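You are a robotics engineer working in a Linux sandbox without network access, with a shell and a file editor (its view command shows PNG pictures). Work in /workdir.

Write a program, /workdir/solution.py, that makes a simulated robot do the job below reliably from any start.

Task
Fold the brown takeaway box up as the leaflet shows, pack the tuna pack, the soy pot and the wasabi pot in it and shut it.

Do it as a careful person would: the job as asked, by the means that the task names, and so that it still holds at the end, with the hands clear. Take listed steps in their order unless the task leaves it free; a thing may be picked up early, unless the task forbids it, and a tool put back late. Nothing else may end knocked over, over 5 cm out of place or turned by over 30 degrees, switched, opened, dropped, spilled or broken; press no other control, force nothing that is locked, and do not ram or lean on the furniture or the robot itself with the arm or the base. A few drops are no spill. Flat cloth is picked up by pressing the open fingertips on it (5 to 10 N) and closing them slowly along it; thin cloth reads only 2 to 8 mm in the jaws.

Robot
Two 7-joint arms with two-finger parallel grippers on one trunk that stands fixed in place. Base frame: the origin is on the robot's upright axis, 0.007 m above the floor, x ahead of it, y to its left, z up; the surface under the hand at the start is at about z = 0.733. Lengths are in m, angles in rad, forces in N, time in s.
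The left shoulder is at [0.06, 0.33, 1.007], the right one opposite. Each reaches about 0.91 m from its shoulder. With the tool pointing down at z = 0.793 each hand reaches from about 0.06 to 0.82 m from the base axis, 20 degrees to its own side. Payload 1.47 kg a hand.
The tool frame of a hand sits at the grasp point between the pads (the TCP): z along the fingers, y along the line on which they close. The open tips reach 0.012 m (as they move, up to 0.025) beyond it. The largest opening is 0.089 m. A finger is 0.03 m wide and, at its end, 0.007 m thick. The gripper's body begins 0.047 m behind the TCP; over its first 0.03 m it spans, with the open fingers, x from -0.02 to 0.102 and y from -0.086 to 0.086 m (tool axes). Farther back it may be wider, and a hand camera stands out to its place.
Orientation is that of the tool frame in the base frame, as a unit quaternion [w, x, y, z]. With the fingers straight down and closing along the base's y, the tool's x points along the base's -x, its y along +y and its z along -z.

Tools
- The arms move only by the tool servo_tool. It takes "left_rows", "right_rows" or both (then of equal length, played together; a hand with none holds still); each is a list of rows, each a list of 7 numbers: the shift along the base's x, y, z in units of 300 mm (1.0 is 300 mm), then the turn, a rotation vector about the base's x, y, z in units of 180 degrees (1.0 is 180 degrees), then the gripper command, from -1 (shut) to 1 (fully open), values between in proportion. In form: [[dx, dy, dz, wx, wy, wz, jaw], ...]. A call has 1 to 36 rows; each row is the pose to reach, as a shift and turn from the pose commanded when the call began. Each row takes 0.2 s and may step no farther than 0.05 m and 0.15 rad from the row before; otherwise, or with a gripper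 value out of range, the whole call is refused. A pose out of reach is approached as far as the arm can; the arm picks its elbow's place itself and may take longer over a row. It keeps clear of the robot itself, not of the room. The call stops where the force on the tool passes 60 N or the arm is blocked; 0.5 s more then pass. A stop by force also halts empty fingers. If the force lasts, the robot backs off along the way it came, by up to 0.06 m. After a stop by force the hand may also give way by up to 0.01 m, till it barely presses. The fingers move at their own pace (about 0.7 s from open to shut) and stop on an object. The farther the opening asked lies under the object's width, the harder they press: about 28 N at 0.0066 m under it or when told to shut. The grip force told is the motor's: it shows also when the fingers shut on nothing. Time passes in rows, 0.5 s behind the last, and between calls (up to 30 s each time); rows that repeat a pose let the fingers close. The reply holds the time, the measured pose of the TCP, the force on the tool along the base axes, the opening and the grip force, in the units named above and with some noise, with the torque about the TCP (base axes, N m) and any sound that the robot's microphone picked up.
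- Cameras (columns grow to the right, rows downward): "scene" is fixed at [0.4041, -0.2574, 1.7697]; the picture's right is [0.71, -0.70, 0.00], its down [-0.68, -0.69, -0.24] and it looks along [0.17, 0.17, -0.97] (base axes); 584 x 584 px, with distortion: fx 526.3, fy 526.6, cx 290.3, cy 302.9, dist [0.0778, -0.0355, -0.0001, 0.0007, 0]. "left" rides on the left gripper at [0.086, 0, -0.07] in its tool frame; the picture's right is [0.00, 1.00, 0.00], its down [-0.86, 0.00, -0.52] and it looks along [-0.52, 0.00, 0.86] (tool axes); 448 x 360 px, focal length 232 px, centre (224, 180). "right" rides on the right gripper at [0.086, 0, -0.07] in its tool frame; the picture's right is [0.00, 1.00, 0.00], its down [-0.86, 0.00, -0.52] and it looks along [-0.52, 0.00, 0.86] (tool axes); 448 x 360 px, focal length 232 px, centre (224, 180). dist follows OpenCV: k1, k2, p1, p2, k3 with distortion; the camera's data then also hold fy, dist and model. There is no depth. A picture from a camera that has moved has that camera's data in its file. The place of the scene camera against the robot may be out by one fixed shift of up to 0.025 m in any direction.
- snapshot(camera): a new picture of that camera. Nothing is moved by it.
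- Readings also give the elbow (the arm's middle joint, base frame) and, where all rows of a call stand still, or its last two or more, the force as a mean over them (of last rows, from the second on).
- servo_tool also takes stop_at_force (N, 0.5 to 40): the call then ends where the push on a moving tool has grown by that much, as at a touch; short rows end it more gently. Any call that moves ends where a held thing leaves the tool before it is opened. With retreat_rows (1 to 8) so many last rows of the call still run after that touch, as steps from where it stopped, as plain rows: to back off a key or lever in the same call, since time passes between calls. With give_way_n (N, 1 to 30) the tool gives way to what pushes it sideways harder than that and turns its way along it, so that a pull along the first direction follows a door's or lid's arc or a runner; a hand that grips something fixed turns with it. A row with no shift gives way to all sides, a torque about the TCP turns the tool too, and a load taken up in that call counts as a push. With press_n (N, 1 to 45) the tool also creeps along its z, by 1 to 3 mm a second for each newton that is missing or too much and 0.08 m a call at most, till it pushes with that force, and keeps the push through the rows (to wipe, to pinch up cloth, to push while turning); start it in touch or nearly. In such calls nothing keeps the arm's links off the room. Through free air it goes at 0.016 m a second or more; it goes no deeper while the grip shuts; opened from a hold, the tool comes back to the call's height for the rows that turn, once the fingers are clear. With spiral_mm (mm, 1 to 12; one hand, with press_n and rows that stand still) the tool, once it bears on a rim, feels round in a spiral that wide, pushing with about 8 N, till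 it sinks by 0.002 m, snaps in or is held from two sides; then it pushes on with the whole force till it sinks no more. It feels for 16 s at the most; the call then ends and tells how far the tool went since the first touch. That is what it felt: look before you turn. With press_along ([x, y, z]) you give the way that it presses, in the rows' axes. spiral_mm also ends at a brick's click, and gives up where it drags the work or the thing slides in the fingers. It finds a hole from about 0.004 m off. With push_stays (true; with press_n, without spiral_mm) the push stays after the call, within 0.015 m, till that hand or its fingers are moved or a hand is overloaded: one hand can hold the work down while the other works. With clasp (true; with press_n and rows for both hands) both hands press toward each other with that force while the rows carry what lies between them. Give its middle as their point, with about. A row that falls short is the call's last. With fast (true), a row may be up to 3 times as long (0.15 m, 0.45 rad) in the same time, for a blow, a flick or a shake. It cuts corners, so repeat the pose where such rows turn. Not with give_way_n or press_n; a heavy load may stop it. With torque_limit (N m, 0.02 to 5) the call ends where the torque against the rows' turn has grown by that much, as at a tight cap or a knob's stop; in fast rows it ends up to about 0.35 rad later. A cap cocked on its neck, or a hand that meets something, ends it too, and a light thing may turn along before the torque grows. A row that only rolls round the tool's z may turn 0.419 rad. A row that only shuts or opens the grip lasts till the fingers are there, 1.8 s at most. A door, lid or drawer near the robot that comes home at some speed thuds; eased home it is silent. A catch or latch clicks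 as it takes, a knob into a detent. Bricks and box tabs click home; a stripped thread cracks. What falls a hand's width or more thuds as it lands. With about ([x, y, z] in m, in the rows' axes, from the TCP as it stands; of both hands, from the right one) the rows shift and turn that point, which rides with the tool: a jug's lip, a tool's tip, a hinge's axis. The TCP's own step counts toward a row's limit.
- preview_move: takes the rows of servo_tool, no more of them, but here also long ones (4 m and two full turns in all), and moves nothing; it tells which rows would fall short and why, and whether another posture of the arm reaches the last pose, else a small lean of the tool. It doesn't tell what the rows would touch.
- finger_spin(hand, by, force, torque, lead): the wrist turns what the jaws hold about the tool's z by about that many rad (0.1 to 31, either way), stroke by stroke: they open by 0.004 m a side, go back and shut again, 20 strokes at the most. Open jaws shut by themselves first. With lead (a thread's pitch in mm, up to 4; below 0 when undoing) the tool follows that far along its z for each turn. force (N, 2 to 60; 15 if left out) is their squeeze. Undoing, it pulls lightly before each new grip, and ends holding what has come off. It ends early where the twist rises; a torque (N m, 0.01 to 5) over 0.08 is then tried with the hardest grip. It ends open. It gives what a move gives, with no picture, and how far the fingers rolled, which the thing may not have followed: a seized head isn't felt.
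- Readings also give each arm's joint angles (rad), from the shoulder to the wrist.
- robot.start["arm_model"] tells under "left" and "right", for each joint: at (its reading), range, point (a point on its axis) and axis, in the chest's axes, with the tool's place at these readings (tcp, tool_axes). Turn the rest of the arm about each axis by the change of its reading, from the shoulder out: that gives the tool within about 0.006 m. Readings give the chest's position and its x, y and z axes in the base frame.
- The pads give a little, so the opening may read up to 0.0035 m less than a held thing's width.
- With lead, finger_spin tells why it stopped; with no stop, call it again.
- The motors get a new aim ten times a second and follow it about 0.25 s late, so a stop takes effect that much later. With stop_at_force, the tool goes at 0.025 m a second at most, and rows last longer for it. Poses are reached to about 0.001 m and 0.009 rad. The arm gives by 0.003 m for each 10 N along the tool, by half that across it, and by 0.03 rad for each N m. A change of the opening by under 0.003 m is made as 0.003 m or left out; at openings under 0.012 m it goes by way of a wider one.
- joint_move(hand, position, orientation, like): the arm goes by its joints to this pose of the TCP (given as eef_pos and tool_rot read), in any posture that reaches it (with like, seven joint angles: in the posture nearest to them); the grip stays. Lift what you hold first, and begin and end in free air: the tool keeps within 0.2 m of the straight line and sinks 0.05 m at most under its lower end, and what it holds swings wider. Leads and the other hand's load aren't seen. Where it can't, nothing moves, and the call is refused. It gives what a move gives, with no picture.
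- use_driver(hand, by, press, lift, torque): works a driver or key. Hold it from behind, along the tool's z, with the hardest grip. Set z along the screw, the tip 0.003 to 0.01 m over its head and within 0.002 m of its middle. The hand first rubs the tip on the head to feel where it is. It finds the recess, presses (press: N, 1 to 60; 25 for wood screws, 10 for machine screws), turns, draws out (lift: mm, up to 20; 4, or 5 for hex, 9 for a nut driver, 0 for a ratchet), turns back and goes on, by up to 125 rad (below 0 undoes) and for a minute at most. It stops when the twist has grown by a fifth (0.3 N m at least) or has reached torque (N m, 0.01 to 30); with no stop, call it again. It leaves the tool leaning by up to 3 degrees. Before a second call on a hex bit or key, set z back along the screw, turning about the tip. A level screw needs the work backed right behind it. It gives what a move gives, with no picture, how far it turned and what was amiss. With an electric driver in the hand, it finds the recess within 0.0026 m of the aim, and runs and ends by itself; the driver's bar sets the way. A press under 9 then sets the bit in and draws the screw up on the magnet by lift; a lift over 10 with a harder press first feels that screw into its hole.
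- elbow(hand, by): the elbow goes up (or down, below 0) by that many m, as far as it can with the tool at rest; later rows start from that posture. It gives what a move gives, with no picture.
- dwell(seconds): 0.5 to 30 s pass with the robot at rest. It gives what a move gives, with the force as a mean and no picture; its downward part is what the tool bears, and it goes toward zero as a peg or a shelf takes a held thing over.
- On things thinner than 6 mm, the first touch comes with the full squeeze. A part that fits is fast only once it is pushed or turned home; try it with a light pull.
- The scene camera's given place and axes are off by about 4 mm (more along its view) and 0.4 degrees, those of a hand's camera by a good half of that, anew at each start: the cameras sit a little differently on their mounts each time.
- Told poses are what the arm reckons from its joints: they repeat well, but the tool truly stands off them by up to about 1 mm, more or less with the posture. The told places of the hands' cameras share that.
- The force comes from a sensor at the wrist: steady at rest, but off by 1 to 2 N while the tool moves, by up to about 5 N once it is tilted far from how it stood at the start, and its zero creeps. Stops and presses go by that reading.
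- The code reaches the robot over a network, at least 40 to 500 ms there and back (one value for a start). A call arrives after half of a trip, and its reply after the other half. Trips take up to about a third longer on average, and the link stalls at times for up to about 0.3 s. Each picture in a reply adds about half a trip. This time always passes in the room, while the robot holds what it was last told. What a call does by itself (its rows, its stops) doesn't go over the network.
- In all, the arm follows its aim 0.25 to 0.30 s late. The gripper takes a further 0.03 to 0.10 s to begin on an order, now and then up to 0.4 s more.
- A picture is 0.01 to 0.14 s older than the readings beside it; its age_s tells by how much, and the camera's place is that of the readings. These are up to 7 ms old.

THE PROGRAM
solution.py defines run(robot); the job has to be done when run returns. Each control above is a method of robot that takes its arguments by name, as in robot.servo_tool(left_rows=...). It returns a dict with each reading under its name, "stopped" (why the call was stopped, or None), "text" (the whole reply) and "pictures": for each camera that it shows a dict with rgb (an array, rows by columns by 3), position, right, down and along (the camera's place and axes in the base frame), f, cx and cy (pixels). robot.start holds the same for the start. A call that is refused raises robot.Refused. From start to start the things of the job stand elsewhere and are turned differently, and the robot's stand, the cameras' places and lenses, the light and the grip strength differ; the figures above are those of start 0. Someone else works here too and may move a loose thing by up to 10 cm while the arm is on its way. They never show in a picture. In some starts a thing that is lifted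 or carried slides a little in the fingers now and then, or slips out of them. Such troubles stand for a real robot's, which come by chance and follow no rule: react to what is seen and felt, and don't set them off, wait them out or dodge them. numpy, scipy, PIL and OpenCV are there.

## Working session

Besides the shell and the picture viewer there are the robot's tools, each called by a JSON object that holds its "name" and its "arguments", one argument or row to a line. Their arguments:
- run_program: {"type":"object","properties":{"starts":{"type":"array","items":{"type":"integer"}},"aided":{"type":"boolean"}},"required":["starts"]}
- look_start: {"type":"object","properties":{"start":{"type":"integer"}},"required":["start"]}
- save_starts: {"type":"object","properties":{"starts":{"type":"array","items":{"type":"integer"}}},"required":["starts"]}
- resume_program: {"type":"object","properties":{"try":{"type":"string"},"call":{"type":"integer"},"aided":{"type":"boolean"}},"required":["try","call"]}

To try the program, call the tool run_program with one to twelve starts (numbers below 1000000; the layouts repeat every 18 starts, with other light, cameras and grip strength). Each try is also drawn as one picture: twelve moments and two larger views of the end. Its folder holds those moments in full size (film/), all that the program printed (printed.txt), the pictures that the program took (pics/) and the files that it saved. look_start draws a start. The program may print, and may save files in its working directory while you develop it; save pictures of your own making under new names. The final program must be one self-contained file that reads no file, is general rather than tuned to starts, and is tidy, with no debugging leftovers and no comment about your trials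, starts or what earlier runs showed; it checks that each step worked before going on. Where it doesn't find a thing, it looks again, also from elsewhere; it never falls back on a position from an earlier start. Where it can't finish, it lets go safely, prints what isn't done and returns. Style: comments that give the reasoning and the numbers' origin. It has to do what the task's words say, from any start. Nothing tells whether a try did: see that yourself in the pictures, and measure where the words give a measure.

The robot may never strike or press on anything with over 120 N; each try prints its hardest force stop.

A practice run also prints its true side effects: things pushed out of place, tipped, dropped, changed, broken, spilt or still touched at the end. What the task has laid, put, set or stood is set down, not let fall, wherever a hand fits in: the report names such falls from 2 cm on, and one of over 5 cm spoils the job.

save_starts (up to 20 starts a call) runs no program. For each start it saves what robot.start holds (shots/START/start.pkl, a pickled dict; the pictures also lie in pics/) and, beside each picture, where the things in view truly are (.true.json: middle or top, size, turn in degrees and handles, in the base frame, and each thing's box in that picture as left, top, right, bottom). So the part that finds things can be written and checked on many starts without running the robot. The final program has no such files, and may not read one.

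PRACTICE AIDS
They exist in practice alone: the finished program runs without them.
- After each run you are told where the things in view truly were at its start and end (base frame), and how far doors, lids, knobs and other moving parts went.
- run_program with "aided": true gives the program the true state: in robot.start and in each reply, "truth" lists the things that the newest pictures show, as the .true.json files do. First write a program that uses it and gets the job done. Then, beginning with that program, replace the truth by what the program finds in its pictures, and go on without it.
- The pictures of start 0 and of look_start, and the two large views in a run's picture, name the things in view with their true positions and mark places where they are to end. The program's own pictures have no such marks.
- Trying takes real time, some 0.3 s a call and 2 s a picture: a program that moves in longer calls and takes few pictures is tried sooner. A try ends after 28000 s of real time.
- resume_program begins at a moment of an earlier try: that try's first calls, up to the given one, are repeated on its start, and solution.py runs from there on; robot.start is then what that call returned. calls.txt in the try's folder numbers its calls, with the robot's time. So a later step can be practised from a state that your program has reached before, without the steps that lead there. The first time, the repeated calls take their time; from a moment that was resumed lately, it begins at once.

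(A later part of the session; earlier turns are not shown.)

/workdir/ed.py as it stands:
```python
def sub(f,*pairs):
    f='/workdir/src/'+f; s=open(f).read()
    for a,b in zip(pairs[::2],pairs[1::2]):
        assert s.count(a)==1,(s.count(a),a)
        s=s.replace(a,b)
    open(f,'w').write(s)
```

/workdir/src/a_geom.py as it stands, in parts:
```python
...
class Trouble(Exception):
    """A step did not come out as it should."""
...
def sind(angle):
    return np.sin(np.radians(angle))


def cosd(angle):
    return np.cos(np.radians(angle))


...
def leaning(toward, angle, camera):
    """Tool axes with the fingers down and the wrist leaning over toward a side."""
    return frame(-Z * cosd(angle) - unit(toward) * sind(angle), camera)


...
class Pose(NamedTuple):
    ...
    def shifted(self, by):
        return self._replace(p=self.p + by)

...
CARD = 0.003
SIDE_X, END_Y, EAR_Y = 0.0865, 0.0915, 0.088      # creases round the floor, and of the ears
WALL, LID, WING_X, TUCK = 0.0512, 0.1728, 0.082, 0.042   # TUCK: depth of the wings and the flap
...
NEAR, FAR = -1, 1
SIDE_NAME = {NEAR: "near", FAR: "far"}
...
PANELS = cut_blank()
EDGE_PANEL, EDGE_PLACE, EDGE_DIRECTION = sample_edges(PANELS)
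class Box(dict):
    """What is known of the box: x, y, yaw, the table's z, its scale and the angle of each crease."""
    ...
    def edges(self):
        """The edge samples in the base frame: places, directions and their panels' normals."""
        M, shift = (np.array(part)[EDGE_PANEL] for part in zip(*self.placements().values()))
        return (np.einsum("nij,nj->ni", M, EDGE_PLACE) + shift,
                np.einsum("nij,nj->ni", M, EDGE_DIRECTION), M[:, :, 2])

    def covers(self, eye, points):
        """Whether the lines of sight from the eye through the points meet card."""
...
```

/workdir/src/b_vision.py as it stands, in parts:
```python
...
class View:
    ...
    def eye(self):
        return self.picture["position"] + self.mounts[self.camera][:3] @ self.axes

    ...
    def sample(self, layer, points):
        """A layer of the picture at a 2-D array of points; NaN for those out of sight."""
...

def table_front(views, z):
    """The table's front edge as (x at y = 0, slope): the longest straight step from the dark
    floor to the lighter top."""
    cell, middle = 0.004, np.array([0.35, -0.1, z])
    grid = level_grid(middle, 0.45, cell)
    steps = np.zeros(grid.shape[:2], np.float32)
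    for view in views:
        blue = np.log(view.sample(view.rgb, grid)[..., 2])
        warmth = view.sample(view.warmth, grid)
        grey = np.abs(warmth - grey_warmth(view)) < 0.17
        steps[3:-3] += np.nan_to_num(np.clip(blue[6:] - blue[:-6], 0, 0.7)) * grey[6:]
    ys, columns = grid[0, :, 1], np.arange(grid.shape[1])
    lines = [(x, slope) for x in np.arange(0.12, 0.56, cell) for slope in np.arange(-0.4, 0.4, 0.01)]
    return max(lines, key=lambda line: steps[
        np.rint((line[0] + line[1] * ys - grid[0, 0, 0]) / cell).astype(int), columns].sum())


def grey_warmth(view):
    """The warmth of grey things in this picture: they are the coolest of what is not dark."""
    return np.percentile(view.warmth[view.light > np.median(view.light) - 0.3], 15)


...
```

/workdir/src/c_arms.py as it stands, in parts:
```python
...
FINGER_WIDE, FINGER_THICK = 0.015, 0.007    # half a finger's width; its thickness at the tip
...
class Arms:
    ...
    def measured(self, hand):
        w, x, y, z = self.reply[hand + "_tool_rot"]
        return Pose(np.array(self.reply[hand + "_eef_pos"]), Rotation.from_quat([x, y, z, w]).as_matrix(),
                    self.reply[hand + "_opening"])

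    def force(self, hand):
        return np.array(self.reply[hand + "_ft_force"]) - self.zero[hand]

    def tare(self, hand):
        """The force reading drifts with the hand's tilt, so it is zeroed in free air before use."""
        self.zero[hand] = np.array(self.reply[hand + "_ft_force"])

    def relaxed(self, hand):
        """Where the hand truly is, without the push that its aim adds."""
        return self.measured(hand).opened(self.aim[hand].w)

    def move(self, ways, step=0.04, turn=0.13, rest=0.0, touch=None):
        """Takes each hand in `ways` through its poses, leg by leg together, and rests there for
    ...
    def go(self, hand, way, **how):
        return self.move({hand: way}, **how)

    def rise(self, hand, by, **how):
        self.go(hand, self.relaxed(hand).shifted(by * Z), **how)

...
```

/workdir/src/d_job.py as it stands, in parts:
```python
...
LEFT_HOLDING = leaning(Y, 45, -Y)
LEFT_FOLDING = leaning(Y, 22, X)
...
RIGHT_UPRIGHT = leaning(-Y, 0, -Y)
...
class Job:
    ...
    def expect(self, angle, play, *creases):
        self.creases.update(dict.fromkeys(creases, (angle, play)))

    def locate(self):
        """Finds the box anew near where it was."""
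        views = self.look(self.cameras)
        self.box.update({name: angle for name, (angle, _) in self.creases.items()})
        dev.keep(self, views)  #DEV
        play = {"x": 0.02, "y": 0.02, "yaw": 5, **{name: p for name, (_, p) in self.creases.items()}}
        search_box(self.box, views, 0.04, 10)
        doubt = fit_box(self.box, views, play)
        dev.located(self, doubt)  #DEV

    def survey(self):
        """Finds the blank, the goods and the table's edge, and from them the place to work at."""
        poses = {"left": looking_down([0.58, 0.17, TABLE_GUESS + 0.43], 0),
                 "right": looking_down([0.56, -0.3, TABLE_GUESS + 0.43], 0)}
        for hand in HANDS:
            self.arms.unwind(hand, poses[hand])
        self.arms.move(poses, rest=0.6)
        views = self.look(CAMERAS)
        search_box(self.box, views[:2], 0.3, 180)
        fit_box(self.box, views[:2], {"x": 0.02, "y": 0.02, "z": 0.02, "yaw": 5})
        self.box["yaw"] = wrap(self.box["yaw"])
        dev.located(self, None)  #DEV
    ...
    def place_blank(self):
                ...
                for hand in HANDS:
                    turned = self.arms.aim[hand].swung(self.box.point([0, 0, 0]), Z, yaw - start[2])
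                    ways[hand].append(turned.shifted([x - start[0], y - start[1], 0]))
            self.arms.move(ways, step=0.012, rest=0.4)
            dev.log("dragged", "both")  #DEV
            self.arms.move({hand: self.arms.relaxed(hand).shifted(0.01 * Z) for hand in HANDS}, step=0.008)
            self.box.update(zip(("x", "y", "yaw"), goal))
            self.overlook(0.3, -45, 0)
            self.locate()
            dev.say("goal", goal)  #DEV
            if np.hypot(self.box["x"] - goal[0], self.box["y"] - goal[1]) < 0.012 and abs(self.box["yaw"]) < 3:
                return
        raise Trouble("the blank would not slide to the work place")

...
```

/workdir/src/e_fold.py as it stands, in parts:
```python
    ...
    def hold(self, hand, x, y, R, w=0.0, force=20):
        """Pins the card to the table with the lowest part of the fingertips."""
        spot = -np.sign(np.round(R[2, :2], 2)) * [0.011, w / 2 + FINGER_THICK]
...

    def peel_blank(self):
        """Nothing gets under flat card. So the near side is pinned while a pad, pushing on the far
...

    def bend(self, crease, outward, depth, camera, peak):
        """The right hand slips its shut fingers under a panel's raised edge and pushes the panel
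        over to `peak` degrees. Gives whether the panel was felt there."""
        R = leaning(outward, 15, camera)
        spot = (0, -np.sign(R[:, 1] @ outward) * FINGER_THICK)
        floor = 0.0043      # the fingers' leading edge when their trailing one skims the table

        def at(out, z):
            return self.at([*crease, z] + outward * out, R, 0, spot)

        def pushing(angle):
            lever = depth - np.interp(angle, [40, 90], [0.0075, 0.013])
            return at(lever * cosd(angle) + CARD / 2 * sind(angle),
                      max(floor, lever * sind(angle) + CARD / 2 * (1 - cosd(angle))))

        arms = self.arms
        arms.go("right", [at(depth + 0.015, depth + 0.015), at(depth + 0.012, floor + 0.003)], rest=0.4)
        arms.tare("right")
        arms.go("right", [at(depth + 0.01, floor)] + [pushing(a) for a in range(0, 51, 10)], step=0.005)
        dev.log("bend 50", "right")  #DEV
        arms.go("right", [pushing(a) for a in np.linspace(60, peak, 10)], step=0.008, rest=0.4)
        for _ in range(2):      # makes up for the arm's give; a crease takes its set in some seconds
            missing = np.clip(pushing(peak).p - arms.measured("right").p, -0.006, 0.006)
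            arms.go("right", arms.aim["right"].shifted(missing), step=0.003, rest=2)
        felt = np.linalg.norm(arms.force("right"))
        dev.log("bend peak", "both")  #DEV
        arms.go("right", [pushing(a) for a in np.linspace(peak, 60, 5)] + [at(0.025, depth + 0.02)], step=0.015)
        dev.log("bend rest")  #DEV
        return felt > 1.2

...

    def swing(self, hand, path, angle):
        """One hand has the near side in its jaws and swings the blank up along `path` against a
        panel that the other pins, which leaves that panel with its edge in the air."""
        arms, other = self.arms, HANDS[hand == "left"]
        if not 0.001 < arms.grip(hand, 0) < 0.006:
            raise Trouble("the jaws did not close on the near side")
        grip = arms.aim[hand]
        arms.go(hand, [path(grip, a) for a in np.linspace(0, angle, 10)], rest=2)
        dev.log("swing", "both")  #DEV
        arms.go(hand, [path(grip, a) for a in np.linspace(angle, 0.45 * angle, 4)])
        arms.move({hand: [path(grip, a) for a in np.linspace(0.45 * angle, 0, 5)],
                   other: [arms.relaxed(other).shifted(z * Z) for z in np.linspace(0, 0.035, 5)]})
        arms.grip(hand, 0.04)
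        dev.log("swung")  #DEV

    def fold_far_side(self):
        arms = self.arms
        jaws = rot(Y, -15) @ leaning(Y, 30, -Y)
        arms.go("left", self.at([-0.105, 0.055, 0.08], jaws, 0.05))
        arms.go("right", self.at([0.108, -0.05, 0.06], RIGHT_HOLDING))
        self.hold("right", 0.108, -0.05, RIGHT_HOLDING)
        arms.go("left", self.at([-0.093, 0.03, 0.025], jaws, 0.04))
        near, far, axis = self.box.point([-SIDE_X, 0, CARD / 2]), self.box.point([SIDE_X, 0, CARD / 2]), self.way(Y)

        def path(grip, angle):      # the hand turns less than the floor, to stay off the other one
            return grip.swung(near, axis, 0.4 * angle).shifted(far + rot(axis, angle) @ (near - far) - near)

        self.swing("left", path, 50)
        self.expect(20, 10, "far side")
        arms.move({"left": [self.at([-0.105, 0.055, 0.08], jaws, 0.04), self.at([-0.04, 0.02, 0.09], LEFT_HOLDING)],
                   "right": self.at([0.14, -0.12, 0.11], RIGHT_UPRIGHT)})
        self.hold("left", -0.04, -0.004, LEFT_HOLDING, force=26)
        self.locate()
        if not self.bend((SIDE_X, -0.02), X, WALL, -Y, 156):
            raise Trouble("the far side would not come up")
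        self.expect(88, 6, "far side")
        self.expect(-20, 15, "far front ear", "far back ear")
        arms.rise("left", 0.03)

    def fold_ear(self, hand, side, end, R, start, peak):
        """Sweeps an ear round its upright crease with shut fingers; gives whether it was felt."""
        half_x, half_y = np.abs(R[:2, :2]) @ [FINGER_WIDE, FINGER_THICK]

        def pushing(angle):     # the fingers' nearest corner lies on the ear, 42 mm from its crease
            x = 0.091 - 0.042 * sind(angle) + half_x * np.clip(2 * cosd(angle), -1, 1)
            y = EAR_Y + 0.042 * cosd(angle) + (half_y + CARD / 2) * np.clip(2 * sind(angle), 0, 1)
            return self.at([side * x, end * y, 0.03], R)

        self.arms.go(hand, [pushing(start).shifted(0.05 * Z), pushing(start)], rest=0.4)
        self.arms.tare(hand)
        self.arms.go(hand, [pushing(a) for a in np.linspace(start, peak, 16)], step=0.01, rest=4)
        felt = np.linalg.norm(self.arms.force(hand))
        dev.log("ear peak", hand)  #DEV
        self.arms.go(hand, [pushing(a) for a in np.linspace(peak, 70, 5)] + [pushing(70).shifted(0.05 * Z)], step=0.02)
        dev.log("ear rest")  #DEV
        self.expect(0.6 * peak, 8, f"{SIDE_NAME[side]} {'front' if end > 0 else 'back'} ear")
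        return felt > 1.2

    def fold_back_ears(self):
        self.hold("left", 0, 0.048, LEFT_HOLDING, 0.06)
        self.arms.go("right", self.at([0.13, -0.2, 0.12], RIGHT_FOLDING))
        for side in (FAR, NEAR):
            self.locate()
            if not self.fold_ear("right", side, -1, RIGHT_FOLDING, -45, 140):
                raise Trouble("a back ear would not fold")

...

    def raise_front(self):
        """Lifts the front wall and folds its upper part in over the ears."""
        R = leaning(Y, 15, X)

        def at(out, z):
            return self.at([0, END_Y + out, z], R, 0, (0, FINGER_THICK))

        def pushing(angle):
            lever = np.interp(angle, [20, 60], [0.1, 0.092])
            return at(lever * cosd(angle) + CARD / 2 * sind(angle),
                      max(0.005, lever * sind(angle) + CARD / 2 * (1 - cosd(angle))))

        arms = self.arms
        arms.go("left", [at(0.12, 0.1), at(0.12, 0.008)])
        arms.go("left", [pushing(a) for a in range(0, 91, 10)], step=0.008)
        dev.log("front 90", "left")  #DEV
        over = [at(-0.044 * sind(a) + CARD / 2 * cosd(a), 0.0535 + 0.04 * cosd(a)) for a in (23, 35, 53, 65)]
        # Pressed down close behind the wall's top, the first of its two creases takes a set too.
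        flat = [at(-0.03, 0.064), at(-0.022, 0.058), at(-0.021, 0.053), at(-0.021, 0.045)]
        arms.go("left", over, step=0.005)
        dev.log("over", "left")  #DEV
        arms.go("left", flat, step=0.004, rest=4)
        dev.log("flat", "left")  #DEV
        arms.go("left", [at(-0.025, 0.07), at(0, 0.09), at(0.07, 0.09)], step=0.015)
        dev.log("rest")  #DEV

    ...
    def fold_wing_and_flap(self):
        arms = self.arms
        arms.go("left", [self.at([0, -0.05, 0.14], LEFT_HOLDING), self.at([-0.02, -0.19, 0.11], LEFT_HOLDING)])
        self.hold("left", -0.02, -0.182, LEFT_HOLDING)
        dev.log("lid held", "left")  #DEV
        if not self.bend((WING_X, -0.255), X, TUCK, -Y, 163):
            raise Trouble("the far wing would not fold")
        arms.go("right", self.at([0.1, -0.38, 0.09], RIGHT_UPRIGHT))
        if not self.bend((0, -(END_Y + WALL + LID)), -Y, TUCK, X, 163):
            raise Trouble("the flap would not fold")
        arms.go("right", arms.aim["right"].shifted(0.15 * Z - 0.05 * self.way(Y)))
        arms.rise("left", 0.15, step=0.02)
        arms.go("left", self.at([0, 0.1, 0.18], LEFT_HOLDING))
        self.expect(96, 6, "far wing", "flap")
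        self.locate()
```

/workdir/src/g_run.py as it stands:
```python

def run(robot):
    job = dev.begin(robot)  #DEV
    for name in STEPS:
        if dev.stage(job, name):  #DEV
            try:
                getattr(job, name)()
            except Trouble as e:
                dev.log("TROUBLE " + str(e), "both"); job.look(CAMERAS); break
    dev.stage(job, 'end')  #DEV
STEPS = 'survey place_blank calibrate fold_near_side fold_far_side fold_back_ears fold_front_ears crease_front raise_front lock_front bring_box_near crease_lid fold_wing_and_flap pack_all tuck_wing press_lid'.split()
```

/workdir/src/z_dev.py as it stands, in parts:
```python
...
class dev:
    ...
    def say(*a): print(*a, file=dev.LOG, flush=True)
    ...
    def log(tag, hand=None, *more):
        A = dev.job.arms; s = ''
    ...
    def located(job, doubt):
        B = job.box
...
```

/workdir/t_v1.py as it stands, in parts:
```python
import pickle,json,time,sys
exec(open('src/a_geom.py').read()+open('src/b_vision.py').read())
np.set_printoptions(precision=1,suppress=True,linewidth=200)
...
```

View /workdir/v/m.png

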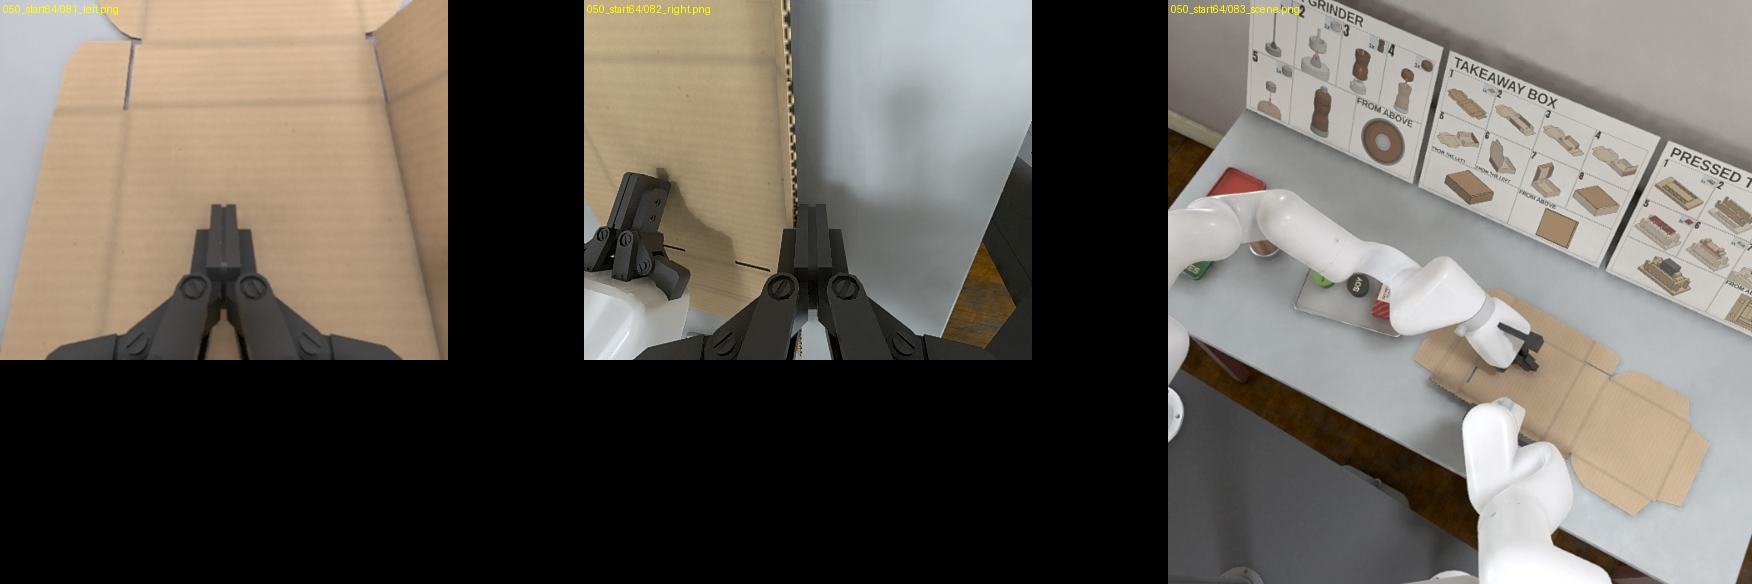

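```bash
cd /workdir && python3 - <<'E'
from ed import sub
s=open('src/e_fold.py').read()
a=s.index('    def bend(self'); b=s.index('    def swing(self')
s=s[:a]+'''    def bend(self, crease, outward, depth, camera, start, peak, w=0.0):
        """The right hand gets under a panel's raised edge and pushes the panel over to `peak`
        degrees: with the pad of its outer finger if `w` opens it, else with the shut fingers."""
        R = leaning(outward, 15, camera)
        spot = (0, np.sign(R[:, 1] @ outward) * (w / 2 if w else -FINGER_THICK))
        floor = 0.0015 if w else 0.0035     # of the pushing edge, when the fingers skim the table
        lever = depth - 0.012               # hands and box give about 1 mm a newton, the crease takes 5 N

        def at(out, z):
            return self.at([*crease, z] + outward * out, R, w, spot)

        def pushing(angle):
            return at(lever * cosd(angle) + CARD / 2 * sind(angle),
                      max(floor, lever * sind(angle) + CARD / 2 * (1 - cosd(angle))))

        arms = self.arms
        arms.go("right", [at(depth + 0.015 + w, depth + 0.015), at(depth + 0.012, floor + 0.012)], rest=0.4)
        arms.tare("right")
        arms.go("right", [at(depth + 0.008, floor)] + [pushing(a) for a in range(start, 81, 10)], step=0.005, rest=0.2)
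        dev.log("bend 80", "both")  #DEV
        if np.linalg.norm(arms.force("right")) > 12:    # caught end-on at the edge: going on would crush it
            peak = 80
        arms.go("right", [pushing(a) for a in np.linspace(80, peak, 9)], step=0.008, rest=0.4)
        for _ in range(2):      # makes up for the arm's give; a crease takes its set in some seconds
            missing = np.clip(pushing(peak).p - arms.measured("right").p, -0.006, 0.006)
            arms.go("right", arms.aim["right"].shifted(missing), step=0.003, rest=0.4 if w else 2)
        dev.log("bend peak", "both")  #DEV
        arms.go("right", [pushing(a) for a in np.linspace(peak, 60, 5)] + [at(0.025 + w / 2, depth + 0.02)], step=0.015)
        dev.log("bend rest")  #DEV

    def stand_side(self, side):
        """Bends a side whose edge is in the air till it stands by itself; gives whether it does.
        On the way its ears meet the flat walls and are levered outward."""
        name, ears = SIDE_NAME[side] + " side", [f"{SIDE_NAME[side]} {end} ear" for end in ("front", "back")]
        self.hold("left", -side * 0.04, -0.004, LEFT_HOLDING, force=26)
        self.locate()
        if self.box[name] < 4:
            self.arms.rise("left", 0.07)
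            return False
        self.bend((side * SIDE_X, -0.02), side * X, WALL, -Y, 0, 90, w=0.04)
        self.bend((side * SIDE_X, -0.02), side * X, WALL, -Y, 20, 156)
        self.arms.move({"left": [self.arms.relaxed("left").shifted(0.03 * Z), self.at([0, 0.05, 0.1], LEFT_HOLDING, 0.05)],
                        "right": [self.at([side * 0.12, -0.12, 0.1], RIGHT_UPRIGHT), self.at([0.08, -0.16, 0.12], RIGHT_UPRIGHT)]})
        self.expect(-15, 15, *ears)
        return self.folded(87, 6, name)

    def fold_near_side(self):
        for _ in range(4):
            self.peel_blank()
            self.arms.move({"left": self.at([0.04, 0, 0.05], LEFT_HOLDING),
                            "right": self.at([-0.13, -0.16, 0.1], RIGHT_UPRIGHT)})
            if self.stand_side(NEAR):
                return
        raise Trouble("the near side would not come up")

'''+s[b:]
open('src/e_fold.py','w').write(s)
sub('e_fold.py','''        self.hold("left", -0.04, -0.004, LEFT_HOLDING, force=26)
        self.locate()
        if not self.bend((SIDE_X, -0.02), X, WALL, -Y, 156):
            raise Trouble("the far side would not come up")
        self.expect(88, 6, "far side")
        self.expect(-20, 15, "far front ear", "far back ear")
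        arms.rise("left", 0.03)
''','''        if not self.stand_side(FAR):
            raise Trouble("the far side would not come up")
        self.expect(81, 8, "far side")
''','''        self.expect(20, 10, "far side")
''','''        self.expect(20, 10, "far side")
        self.expect(78, 8, "near side")
''','''        felt = np.linalg.norm(self.arms.force(hand))
        dev.log("ear peak", hand)  #DEV
''','''        dev.log("ear peak", hand)  #DEV
''','''        self.expect(0.6 * peak, 8, f"{SIDE_NAME[side]} {'front' if end > 0 else 'back'} ear")
        return felt > 1.2
''','''        return self.folded(0.6 * peak, 8, f"{SIDE_NAME[side]} {'front' if end > 0 else 'back'} ear")
''','''        for side in (FAR, NEAR):
            self.locate()
            if not self.fold_ear("right"''','''        self.locate()
        for side in (FAR, NEAR):
            if not self.fold_ear("right"''','''        for side in (FAR, NEAR):
            self.locate()
            if not self.fold_ear("left"''','''        self.locate()
        for side in (FAR, NEAR):
            if not self.fold_ear("left"''','''    def raise_front(self):
''','''    def right_sides(self):
        """A worn crease stays wherever it is left within some degrees, and the sides have been
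        pulled outward since; the front wall only locks over upright ones."""
        for side in (FAR, NEAR):
            def at(out, z):
                return self.at([side * (SIDE_X + CARD / 2 + FINGER_WIDE + out), 0.04, z], LEFT_FOLDING)

            self.arms.go("left", [at(0.025, 0.085), at(0.025, 0.03)])
            self.arms.go("left", at(-0.003, 0.03), step=0.008, rest=2)
            dev.log("nudge", "left")  #DEV
            self.arms.go("left", [at(0.01, 0.03), at(0.01, 0.085)], step=0.02)
        self.expect(87, 5, "near side", "far side")
        self.arms.go("left", self.at([0, 0.2, 0.12], LEFT_FOLDING))
        self.locate()

    def raise_front(self):
''','''        if not self.bend((WING_X, -0.255), X, TUCK, -Y, 163):
            raise Trouble("the far wing would not fold")
''','''        self.bend((WING_X, -0.255), X, TUCK, -Y, 0, 163)
''','''        if not self.bend((0, -(END_Y + WALL + LID)), -Y, TUCK, X, 163):
            raise Trouble("the flap would not fold")
''','''        self.bend((0, -(END_Y + WALL + LID)), -Y, TUCK, X, 0, 163)
''','''        self.expect(96, 6, "far wing", "flap")
        self.locate()
''','''        if not self.folded(96, 6, "far wing", "flap"):
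            raise Trouble("the far wing or the flap would not fold")
''')
sub('g_run.py','crease_front raise_front','crease_front right_sides raise_front')
sub('d_job.py','''        dev.located(self, doubt)  #DEV
''','''        dev.located(self, doubt)  #DEV
        return views

    def folded(self, angle, play, *creases):
        """Looks whether panels that were to come to this angle have truly left their places."""
        before = Box(self.box)
        self.expect(angle, play, *creases)
        views = self.locate()
        stayed = [name for name in creases if shows_at(self.box, views, name, before[name])]
        for name in stayed:
            self.expect(before[name], 15, name)
        return not stayed
''')
sub('b_vision.py','''def table_front(''','''def shows_at(box, views, name, angle):
    """Whether there is card where a panel would be at another angle, and where the box as it is
    thought to be has none."""
    places = Box(box, **{name: angle}).edges()[0][EDGE_PANEL == list(PANELS).index(name)]
    places = 0.7 * places + 0.3 * places.mean(axis=0)
    excess = np.concatenate([(view.sample(view.warmth, places[None])[0] - grey_warmth(view))
                             [~box.covers(view.eye(), places)] for view in views])
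    dev.say("    shows", name, (excess > 0.25).sum(), (excess <= 0.25).sum())  #DEV
    return (excess > 0.25).sum() > (excess <= 0.25).sum() + 5


def table_front(''')
E
for r in 64 19 8; do grep "== fold_near" runs/050_start$r/log.txt; done; cat L2; ./mk end
```

```text
== fold_near_side call 33 t 52.6 box(0.5,-1.6,0.8,0.5) 
== fold_near_side call 33 t 55.5 box(0.2,-0.3,-0.1,-0.4) 
== fold_near_side call 31 t 52.7 box(-0.1,-1.1,0.2,-0.4) 
#!/bin/bash
./L "${1:-.}" 300 | sed -E 's/ ([lr][bf]e|[lr]s|fw|iw|wt)[=~][0-9]+//g' | cut -c1-${2:-200}
```

{"name": "run_program", "arguments": {
  "starts": [64,19,8],
  "aided": true
}}

```text
start 64: the program ran to its end; ended at 414 s after 230 calls; force stops 0; side effects: takeaway is still touched; takeaway inner is still touched; picture: runs/051_start64/film.png
truly, at the start (base frame, m): brown takeaway box middle [0.492, -0.196, 0.746], turned -180.0 degrees; tuna pack middle [0.492, 0.07, 0.759], turned 14.0 degrees; brown takeaway box inside top [0.492, -0.198, 0.747], turned -180.0 degrees; soy pot middle [0.476, 0.136, 0.759], turned 14.0 degrees; wasabi pot middle [0.459, 0.204, 0.759], turned 14.0 degrees; brown takeaway box back wall middle [0.493, -0.314, 0.746], turned to 0.0 degrees (shut 90.0, open 0.0); brown takeaway box left back ear middle [0.605, -0.313, 0.746], turned to 0.1 degrees (shut 90.0, open 0.0); brown takeaway box right back ear middle [0.381, -0.313, 0.746], turned to 0.1 degrees (shut 90.0, open 0.0); brown takeaway box left side middle [0.605, -0.196, 0.746], turned to 0.0 degrees (shut 90.0, open 0.0); brown takeaway box right side middle [0.38, -0.196, 0.746], turned to 0.0 degrees (shut 90.0, open 0.0); brown takeaway box lid middle [0.493, -0.426, 0.746], turned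 to -0.0 degrees (shut 90.0, open 0.0); grinder nut middle [0.461, 0.352, 0.902], turned -87.0 degrees; brown takeaway box left lid wing middle [0.595, -0.429, 0.746], turned to 0.0 degrees (shut 90.0, open 0.0); brown takeaway box right lid wing middle [0.391, -0.429, 0.746], turned to 0.0 degrees (shut 90.0, open 0.0); grinder head middle [0.461, 0.352, 0.873], turned -87.0 degrees; brown takeaway box front wall middle [0.492, -0.079, 0.746], turned to 0.1 degrees (shut 90.0, open 0.0)
truly, at the end (base frame, m): brown takeaway box middle [0.46, -0.237, 0.746], turned -180.0 degrees; tuna pack middle [0.492, 0.07, 0.759], turned 14.0 degrees; brown takeaway box inside top [0.46, -0.239, 0.747], turned -180.0 degrees; brown takeaway box inner wall middle [0.459, -0.124, 0.759], turned to 55.1 degrees (shut 90.0, open 0.0); brown takeaway box front wall middle [0.459, -0.12, 0.75], turned to 10.2 degrees (shut 90.0, open 0.0); brown takeaway box wall top middle [0.459, -0.097, 0.758], turned to 116.8 degrees (shut 90.0, open 0.0); brown takeaway box left front ear middle [0.517, -0.153, 0.771], turned to 99.7 degrees (shut 90.0, open 0.0); brown takeaway box right front ear middle [0.402, -0.154, 0.771], turned to 99.7 degrees (shut 90.0, open 0.0); brown takeaway box left back ear middle [0.518, -0.33, 0.771], turned to 80.6 degrees (shut 90.0, open 0.0); brown takeaway box right back ear middle [0.401, -0.329, 0.771], turned to 81.7 degrees (shut 90.0, open 0.0); brown takeaway box back wall middle [0.46, -0.354, 0.746], turned to 0.0 degrees (shut 90.0, open 0.0); brown takeaway box left side middle [0.546, -0.237, 0.771], turned to 89.8 degrees (shut 90.0, open 0.0); brown takeaway box right side middle [0.373, -0.237, 0.771], turned to 89.7 degrees (shut 90.0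, open 0.0); brown takeaway box lid middle [0.46, -0.466, 0.746], turned to -0.0 degrees (shut 90.0, open 0.0); brown takeaway box left lid wing middle [0.562, -0.469, 0.746], turned to 1.3 degrees (shut 90.0, open 0.0); brown takeaway box right lid wing middle [0.358, -0.47, 0.746], turned to 1.3 degrees (shut 90.0, open 0.0)
truly, parts that move: brown takeaway box back wall turns from 90 (shut) to 0 (open) degrees: 0 at the start, -2.6 to 14.2 on the way, 0 at the end; brown takeaway box left back ear turns from 90 (shut) to 0 (open) degrees: 0.1 at the start, -67.9 to 139.9 on the way, 80.6 at the end; brown takeaway box right back ear turns from 90 (shut) to 0 (open) degrees: 0.1 at the start, -64.3 to 141.5 on the way, 81.7 at the end; brown takeaway box left side turns from 90 (shut) to 0 (open) degrees: 0 at the start, 0 to 158 on the way, 89.8 at the end; brown takeaway box right side turns from 90 (shut) to 0 (open) degrees: 0 at the start, 0 to 156.6 on the way, 89.7 at the end; brown takeaway box lid turns from 90 (shut) to 0 (open) degrees: -0 at the start, -1.3 to 6.2 on the way, -0 at the end; brown takeaway box left lid wing turns from 90 (shut) to 0 (open) degrees: 0 at the start, 0 to 4.4 on the way, 1.3 at the end; brown takeaway box right lid wing turns from 90 (shut) to 0 (open) degrees: 0 at the start, 0 to 1.6 on the way, 1.3 at the end

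start 19: the program ran to its end; ended at 708 s after 355 calls; force stops 0; side effects: takeaway roll is still touched; takeaway right dust is still touched; picture: runs/051_start19/film.png
truly, at the start (base frame, m): brown takeaway box middle [0.523, -0.13, 0.746], turned 177.0 degrees; tuna pack middle [0.501, 0.191, 0.758], turned 39.0 degrees; brown takeaway box inside top [0.523, -0.132, 0.747], turned 177.0 degrees; soy pot middle [0.457, 0.244, 0.759], turned 39.0 degrees; wasabi pot middle [0.412, 0.3, 0.759], turned 39.0 degrees; grinder nut middle [0.415, 0.442, 0.911], turned -87.0 degrees; grinder head middle [0.415, 0.442, 0.88], turned -87.0 degrees; brown takeaway box right side middle [0.411, -0.125, 0.746], turned to 0.0 degrees (shut 90.0, open 0.0); order tray middle [0.457, 0.244, 0.748], turned 39.0 degrees; brown takeaway box right front ear middle [0.417, -0.007, 0.746], turned to -0.0 degrees (shut 90.0, open 0.0); grinder barrel middle [0.415, 0.442, 0.816], turned -87.0 degrees; brown takeaway box right back ear middle [0.406, -0.241, 0.746], turned to 0.1 degrees (shut 90.0, open 0.0); brown takeaway box front wall middle [0.529, -0.013, 0.746], turned to 0.1 degrees (shut 90.0, open 0.0); brown takeaway box wall top middle [0.531, 0.016, 0.746], turned to 0.0 degrees (shut 90.0, open 0.0); brown takeaway box inner wall middle [0.532, 0.044, 0.746], turned to 0.0 degrees (shut 90.0, open 0.0); brown takeaway box back wall middle [0.518, -0.247, 0.746], turned to 0.0 degrees (shut 90.0, open 0.0)
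truly, at the end (base frame, m): brown takeaway box middle [0.436, -0.136, 0.747], turned -177.0 degrees; tuna pack middle [0.403, -0.138, 0.758], turned 93.0 degrees; brown takeaway box inside top [0.436, -0.137, 0.748], turned -177.0 degrees; soy pot middle [0.472, -0.164, 0.759], turned 89.0 degrees; wasabi pot middle [0.469, -0.106, 0.759], turned 42.0 degrees; brown takeaway box wall top middle [0.431, -0.047, 0.797], turned to 91.2 degrees (shut 90.0, open 0.0); brown takeaway box front wall middle [0.431, -0.044, 0.772], turned to 89.4 degrees (shut 90.0, open 0.0); brown takeaway box inner wall middle [0.431, -0.051, 0.772], turned to 88.0 degrees (shut 90.0, open 0.0); brown takeaway box left front ear middle [0.488, -0.044, 0.772], turned to 89.6 degrees (shut 90.0, open 0.0); brown takeaway box right lid wing middle [0.357, -0.174, 0.872], turned to 94.1 degrees (shut 90.0, open 0.0); brown takeaway box lid flap middle [0.436, -0.134, 0.945], turned to 95.2 degrees (shut 90.0, open 0.0); brown takeaway box lid middle [0.438, -0.189, 0.877], turned to 24.2 degrees (shut 90.0, open 0.0); brown takeaway box left side middle [0.522, -0.131, 0.773], turned to 90.1 degrees (shut 90.0, open 0.0); brown takeaway box right side middle [0.349, -0.14, 0.773], turned to 90.0 degrees (shut 90.0, open 0.0); brown takeaway box left lid wing middle [0.518, -0.165, 0.872], turned to 93.7 degrees (shut 90.0, open 0.0); brown takeaway box right back ear middle [0.382, -0.226, 0.773], turned to 91.1 degrees (shut 90.0, open 0.0)
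truly, parts that move: brown takeaway box right side turns from 90 (shut) to 0 (open) degrees: 0 at the start, 0 to 152.6 on the way, 90 at the end; brown takeaway box right front ear turns from 90 (shut) to 0 (open) degrees: -0 at the start, -51.2 to 139.8 on the way, 89.6 at the end; brown takeaway box right back ear turns from 90 (shut) to 0 (open) degrees: 0.1 at the start, -51.1 to 156.5 on the way, 91.1 at the end; brown takeaway box front wall turns from 90 (shut) to 0 (open) degrees: 0.1 at the start, -0.3 to 91.4 on the way, 89.4 at the end; brown takeaway box wall top turns from 90 (shut) to 0 (open) degrees: 0 at the start, 0 to 97.6 on the way, 91.2 at the end; brown takeaway box inner wall turns from 90 (shut) to 0 (open) degrees: 0 at the start, 0 to 109.9 on the way, 88 at the end; brown takeaway box back wall turns from 90 (shut) to 0 (open) degrees: 0 at the start, 0 to 90.6 on the way, 90.6 at the end; brown takeaway box lid turns from 90 (shut) to 0 (open) degrees: -0 at the start, -2.5 to 24.2 on the way, 24.2 at the end

start 8: the program ran to its end; ended at 188 s after 102 calls; force stops 0; side effects: takeaway is still touched; picture: runs/051_start8/film.png
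truly, at the start (base frame, m): brown takeaway box middle [0.608, -0.201, 0.751], turned -175.0 degrees; tuna pack middle [0.591, 0.202, 0.763], turned -154.0 degrees; brown takeaway box inside top [0.608, -0.203, 0.752], turned -175.0 degrees; soy pot middle [0.622, 0.138, 0.764], turned -154.0 degrees; wasabi pot middle [0.654, 0.071, 0.764], turned -154.0 degrees; brown takeaway box right side middle [0.497, -0.212, 0.751], turned to 0.0 degrees (shut 90.0, open 0.0); brown takeaway box right front ear middle [0.486, -0.095, 0.751], turned to -0.0 degrees (shut 90.0, open 0.0); brown takeaway box right back ear middle [0.508, -0.328, 0.751], turned to 0.1 degrees (shut 90.0, open 0.0); brown takeaway box front wall middle [0.597, -0.084, 0.751], turned to 0.1 degrees (shut 90.0, open 0.0); brown takeaway box wall top middle [0.595, -0.056, 0.751], turned to 0.0 degrees (shut 90.0, open 0.0); brown takeaway box back wall middle [0.619, -0.318, 0.751], turned to 0.0 degrees (shut 90.0, open 0.0); brown takeaway box inner wall middle [0.592, -0.027, 0.751], turned to 0.0 degrees (shut 90.0, open 0.0); order tray middle [0.622, 0.138, 0.753], turned -154.0 degrees; brown takeaway box right lid wing middle [0.529, -0.442, 0.751], turned to 0.0 degrees (shut 90.0, open 0.0); grinder nut middle [0.711, 0.317, 0.902], turned -98.0 degrees; grinder head middle [0.711, 0.317, 0.874], turned -98.0 degrees
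truly, at the end (base frame, m): brown takeaway box middle [0.538, -0.249, 0.751], turned -180.0 degrees; tuna pack middle [0.591, 0.202, 0.763], turned -154.0 degrees; brown takeaway box inside top [0.538, -0.251, 0.752], turned -180.0 degrees; soy pot middle [0.622, 0.138, 0.764], turned -154.0 degrees; wasabi pot middle [0.654, 0.071, 0.764], turned -154.0 degrees; brown takeaway box right side middle [0.446, -0.249, 0.776], turned to 79.0 degrees (shut 90.0, open 0.0); brown takeaway box left side middle [0.648, -0.249, 0.76], turned to 21.1 degrees (shut 90.0, open 0.0); brown takeaway box front wall middle [0.537, -0.132, 0.751], turned to 0.9 degrees (shut 90.0, open 0.0); brown takeaway box right front ear middle [0.434, -0.134, 0.774], turned to -24.2 degrees (shut 90.0, open 0.0); brown takeaway box back wall middle [0.538, -0.366, 0.751], turned to 0.7 degrees (shut 90.0, open 0.0); brown takeaway box right back ear middle [0.437, -0.364, 0.774], turned to -20.9 degrees (shut 90.0, open 0.0); brown takeaway box left back ear middle [0.648, -0.365, 0.76], turned to 0.6 degrees (shut 90.0, open 0.0); brown takeaway box wall top middle [0.537, -0.103, 0.752], turned to -0.0 degrees (shut 90.0, open 0.0); brown takeaway box inner wall middle [0.537, -0.074, 0.752], turned to -0.0 degrees (shut 90.0, open 0.0); brown takeaway box left front ear middle [0.648, -0.131, 0.76], turned to 0.0 degrees (shut 90.0, open 0.0); brown takeaway box left lid wing middle [0.64, -0.481, 0.752], turned to 1.4 degrees (shut 90.0, open 0.0)
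truly, parts that move: brown takeaway box right side turns from 90 (shut) to 0 (open) degrees: 0 at the start, 0 to 153.8 on the way, 79 at the end; brown takeaway box right front ear turns from 90 (shut) to 0 (open) degrees: -0 at the start, -54.8 to 0.2 on the way, -24.2 at the end; brown takeaway box right back ear turns from 90 (shut) to 0 (open) degrees: 0.1 at the start, -54.8 to 0.2 on the way, -20.9 at the end; brown takeaway box front wall turns from 90 (shut) to 0 (open) degrees: 0.1 at the start, -0 to 3.3 on the way, 0.9 at the end; brown takeaway box wall top turns from 90 (shut) to 0 (open) degrees: 0 at the start, 0 to 0 on the way, -0 at the end; brown takeaway box back wall turns from 90 (shut) to 0 (open) degrees: 0 at the start, 0 to 15.7 on the way, 0.7 at the end; brown takeaway box inner wall turns from 90 (shut) to 0 (open) degrees: 0 at the start, 0 to 0 on the way, -0 at the end; brown takeaway box right lid wing turns from 90 (shut) to 0 (open) degrees: 0 at the start, 0 to 1.4 on the way, 1.4 at the end
```

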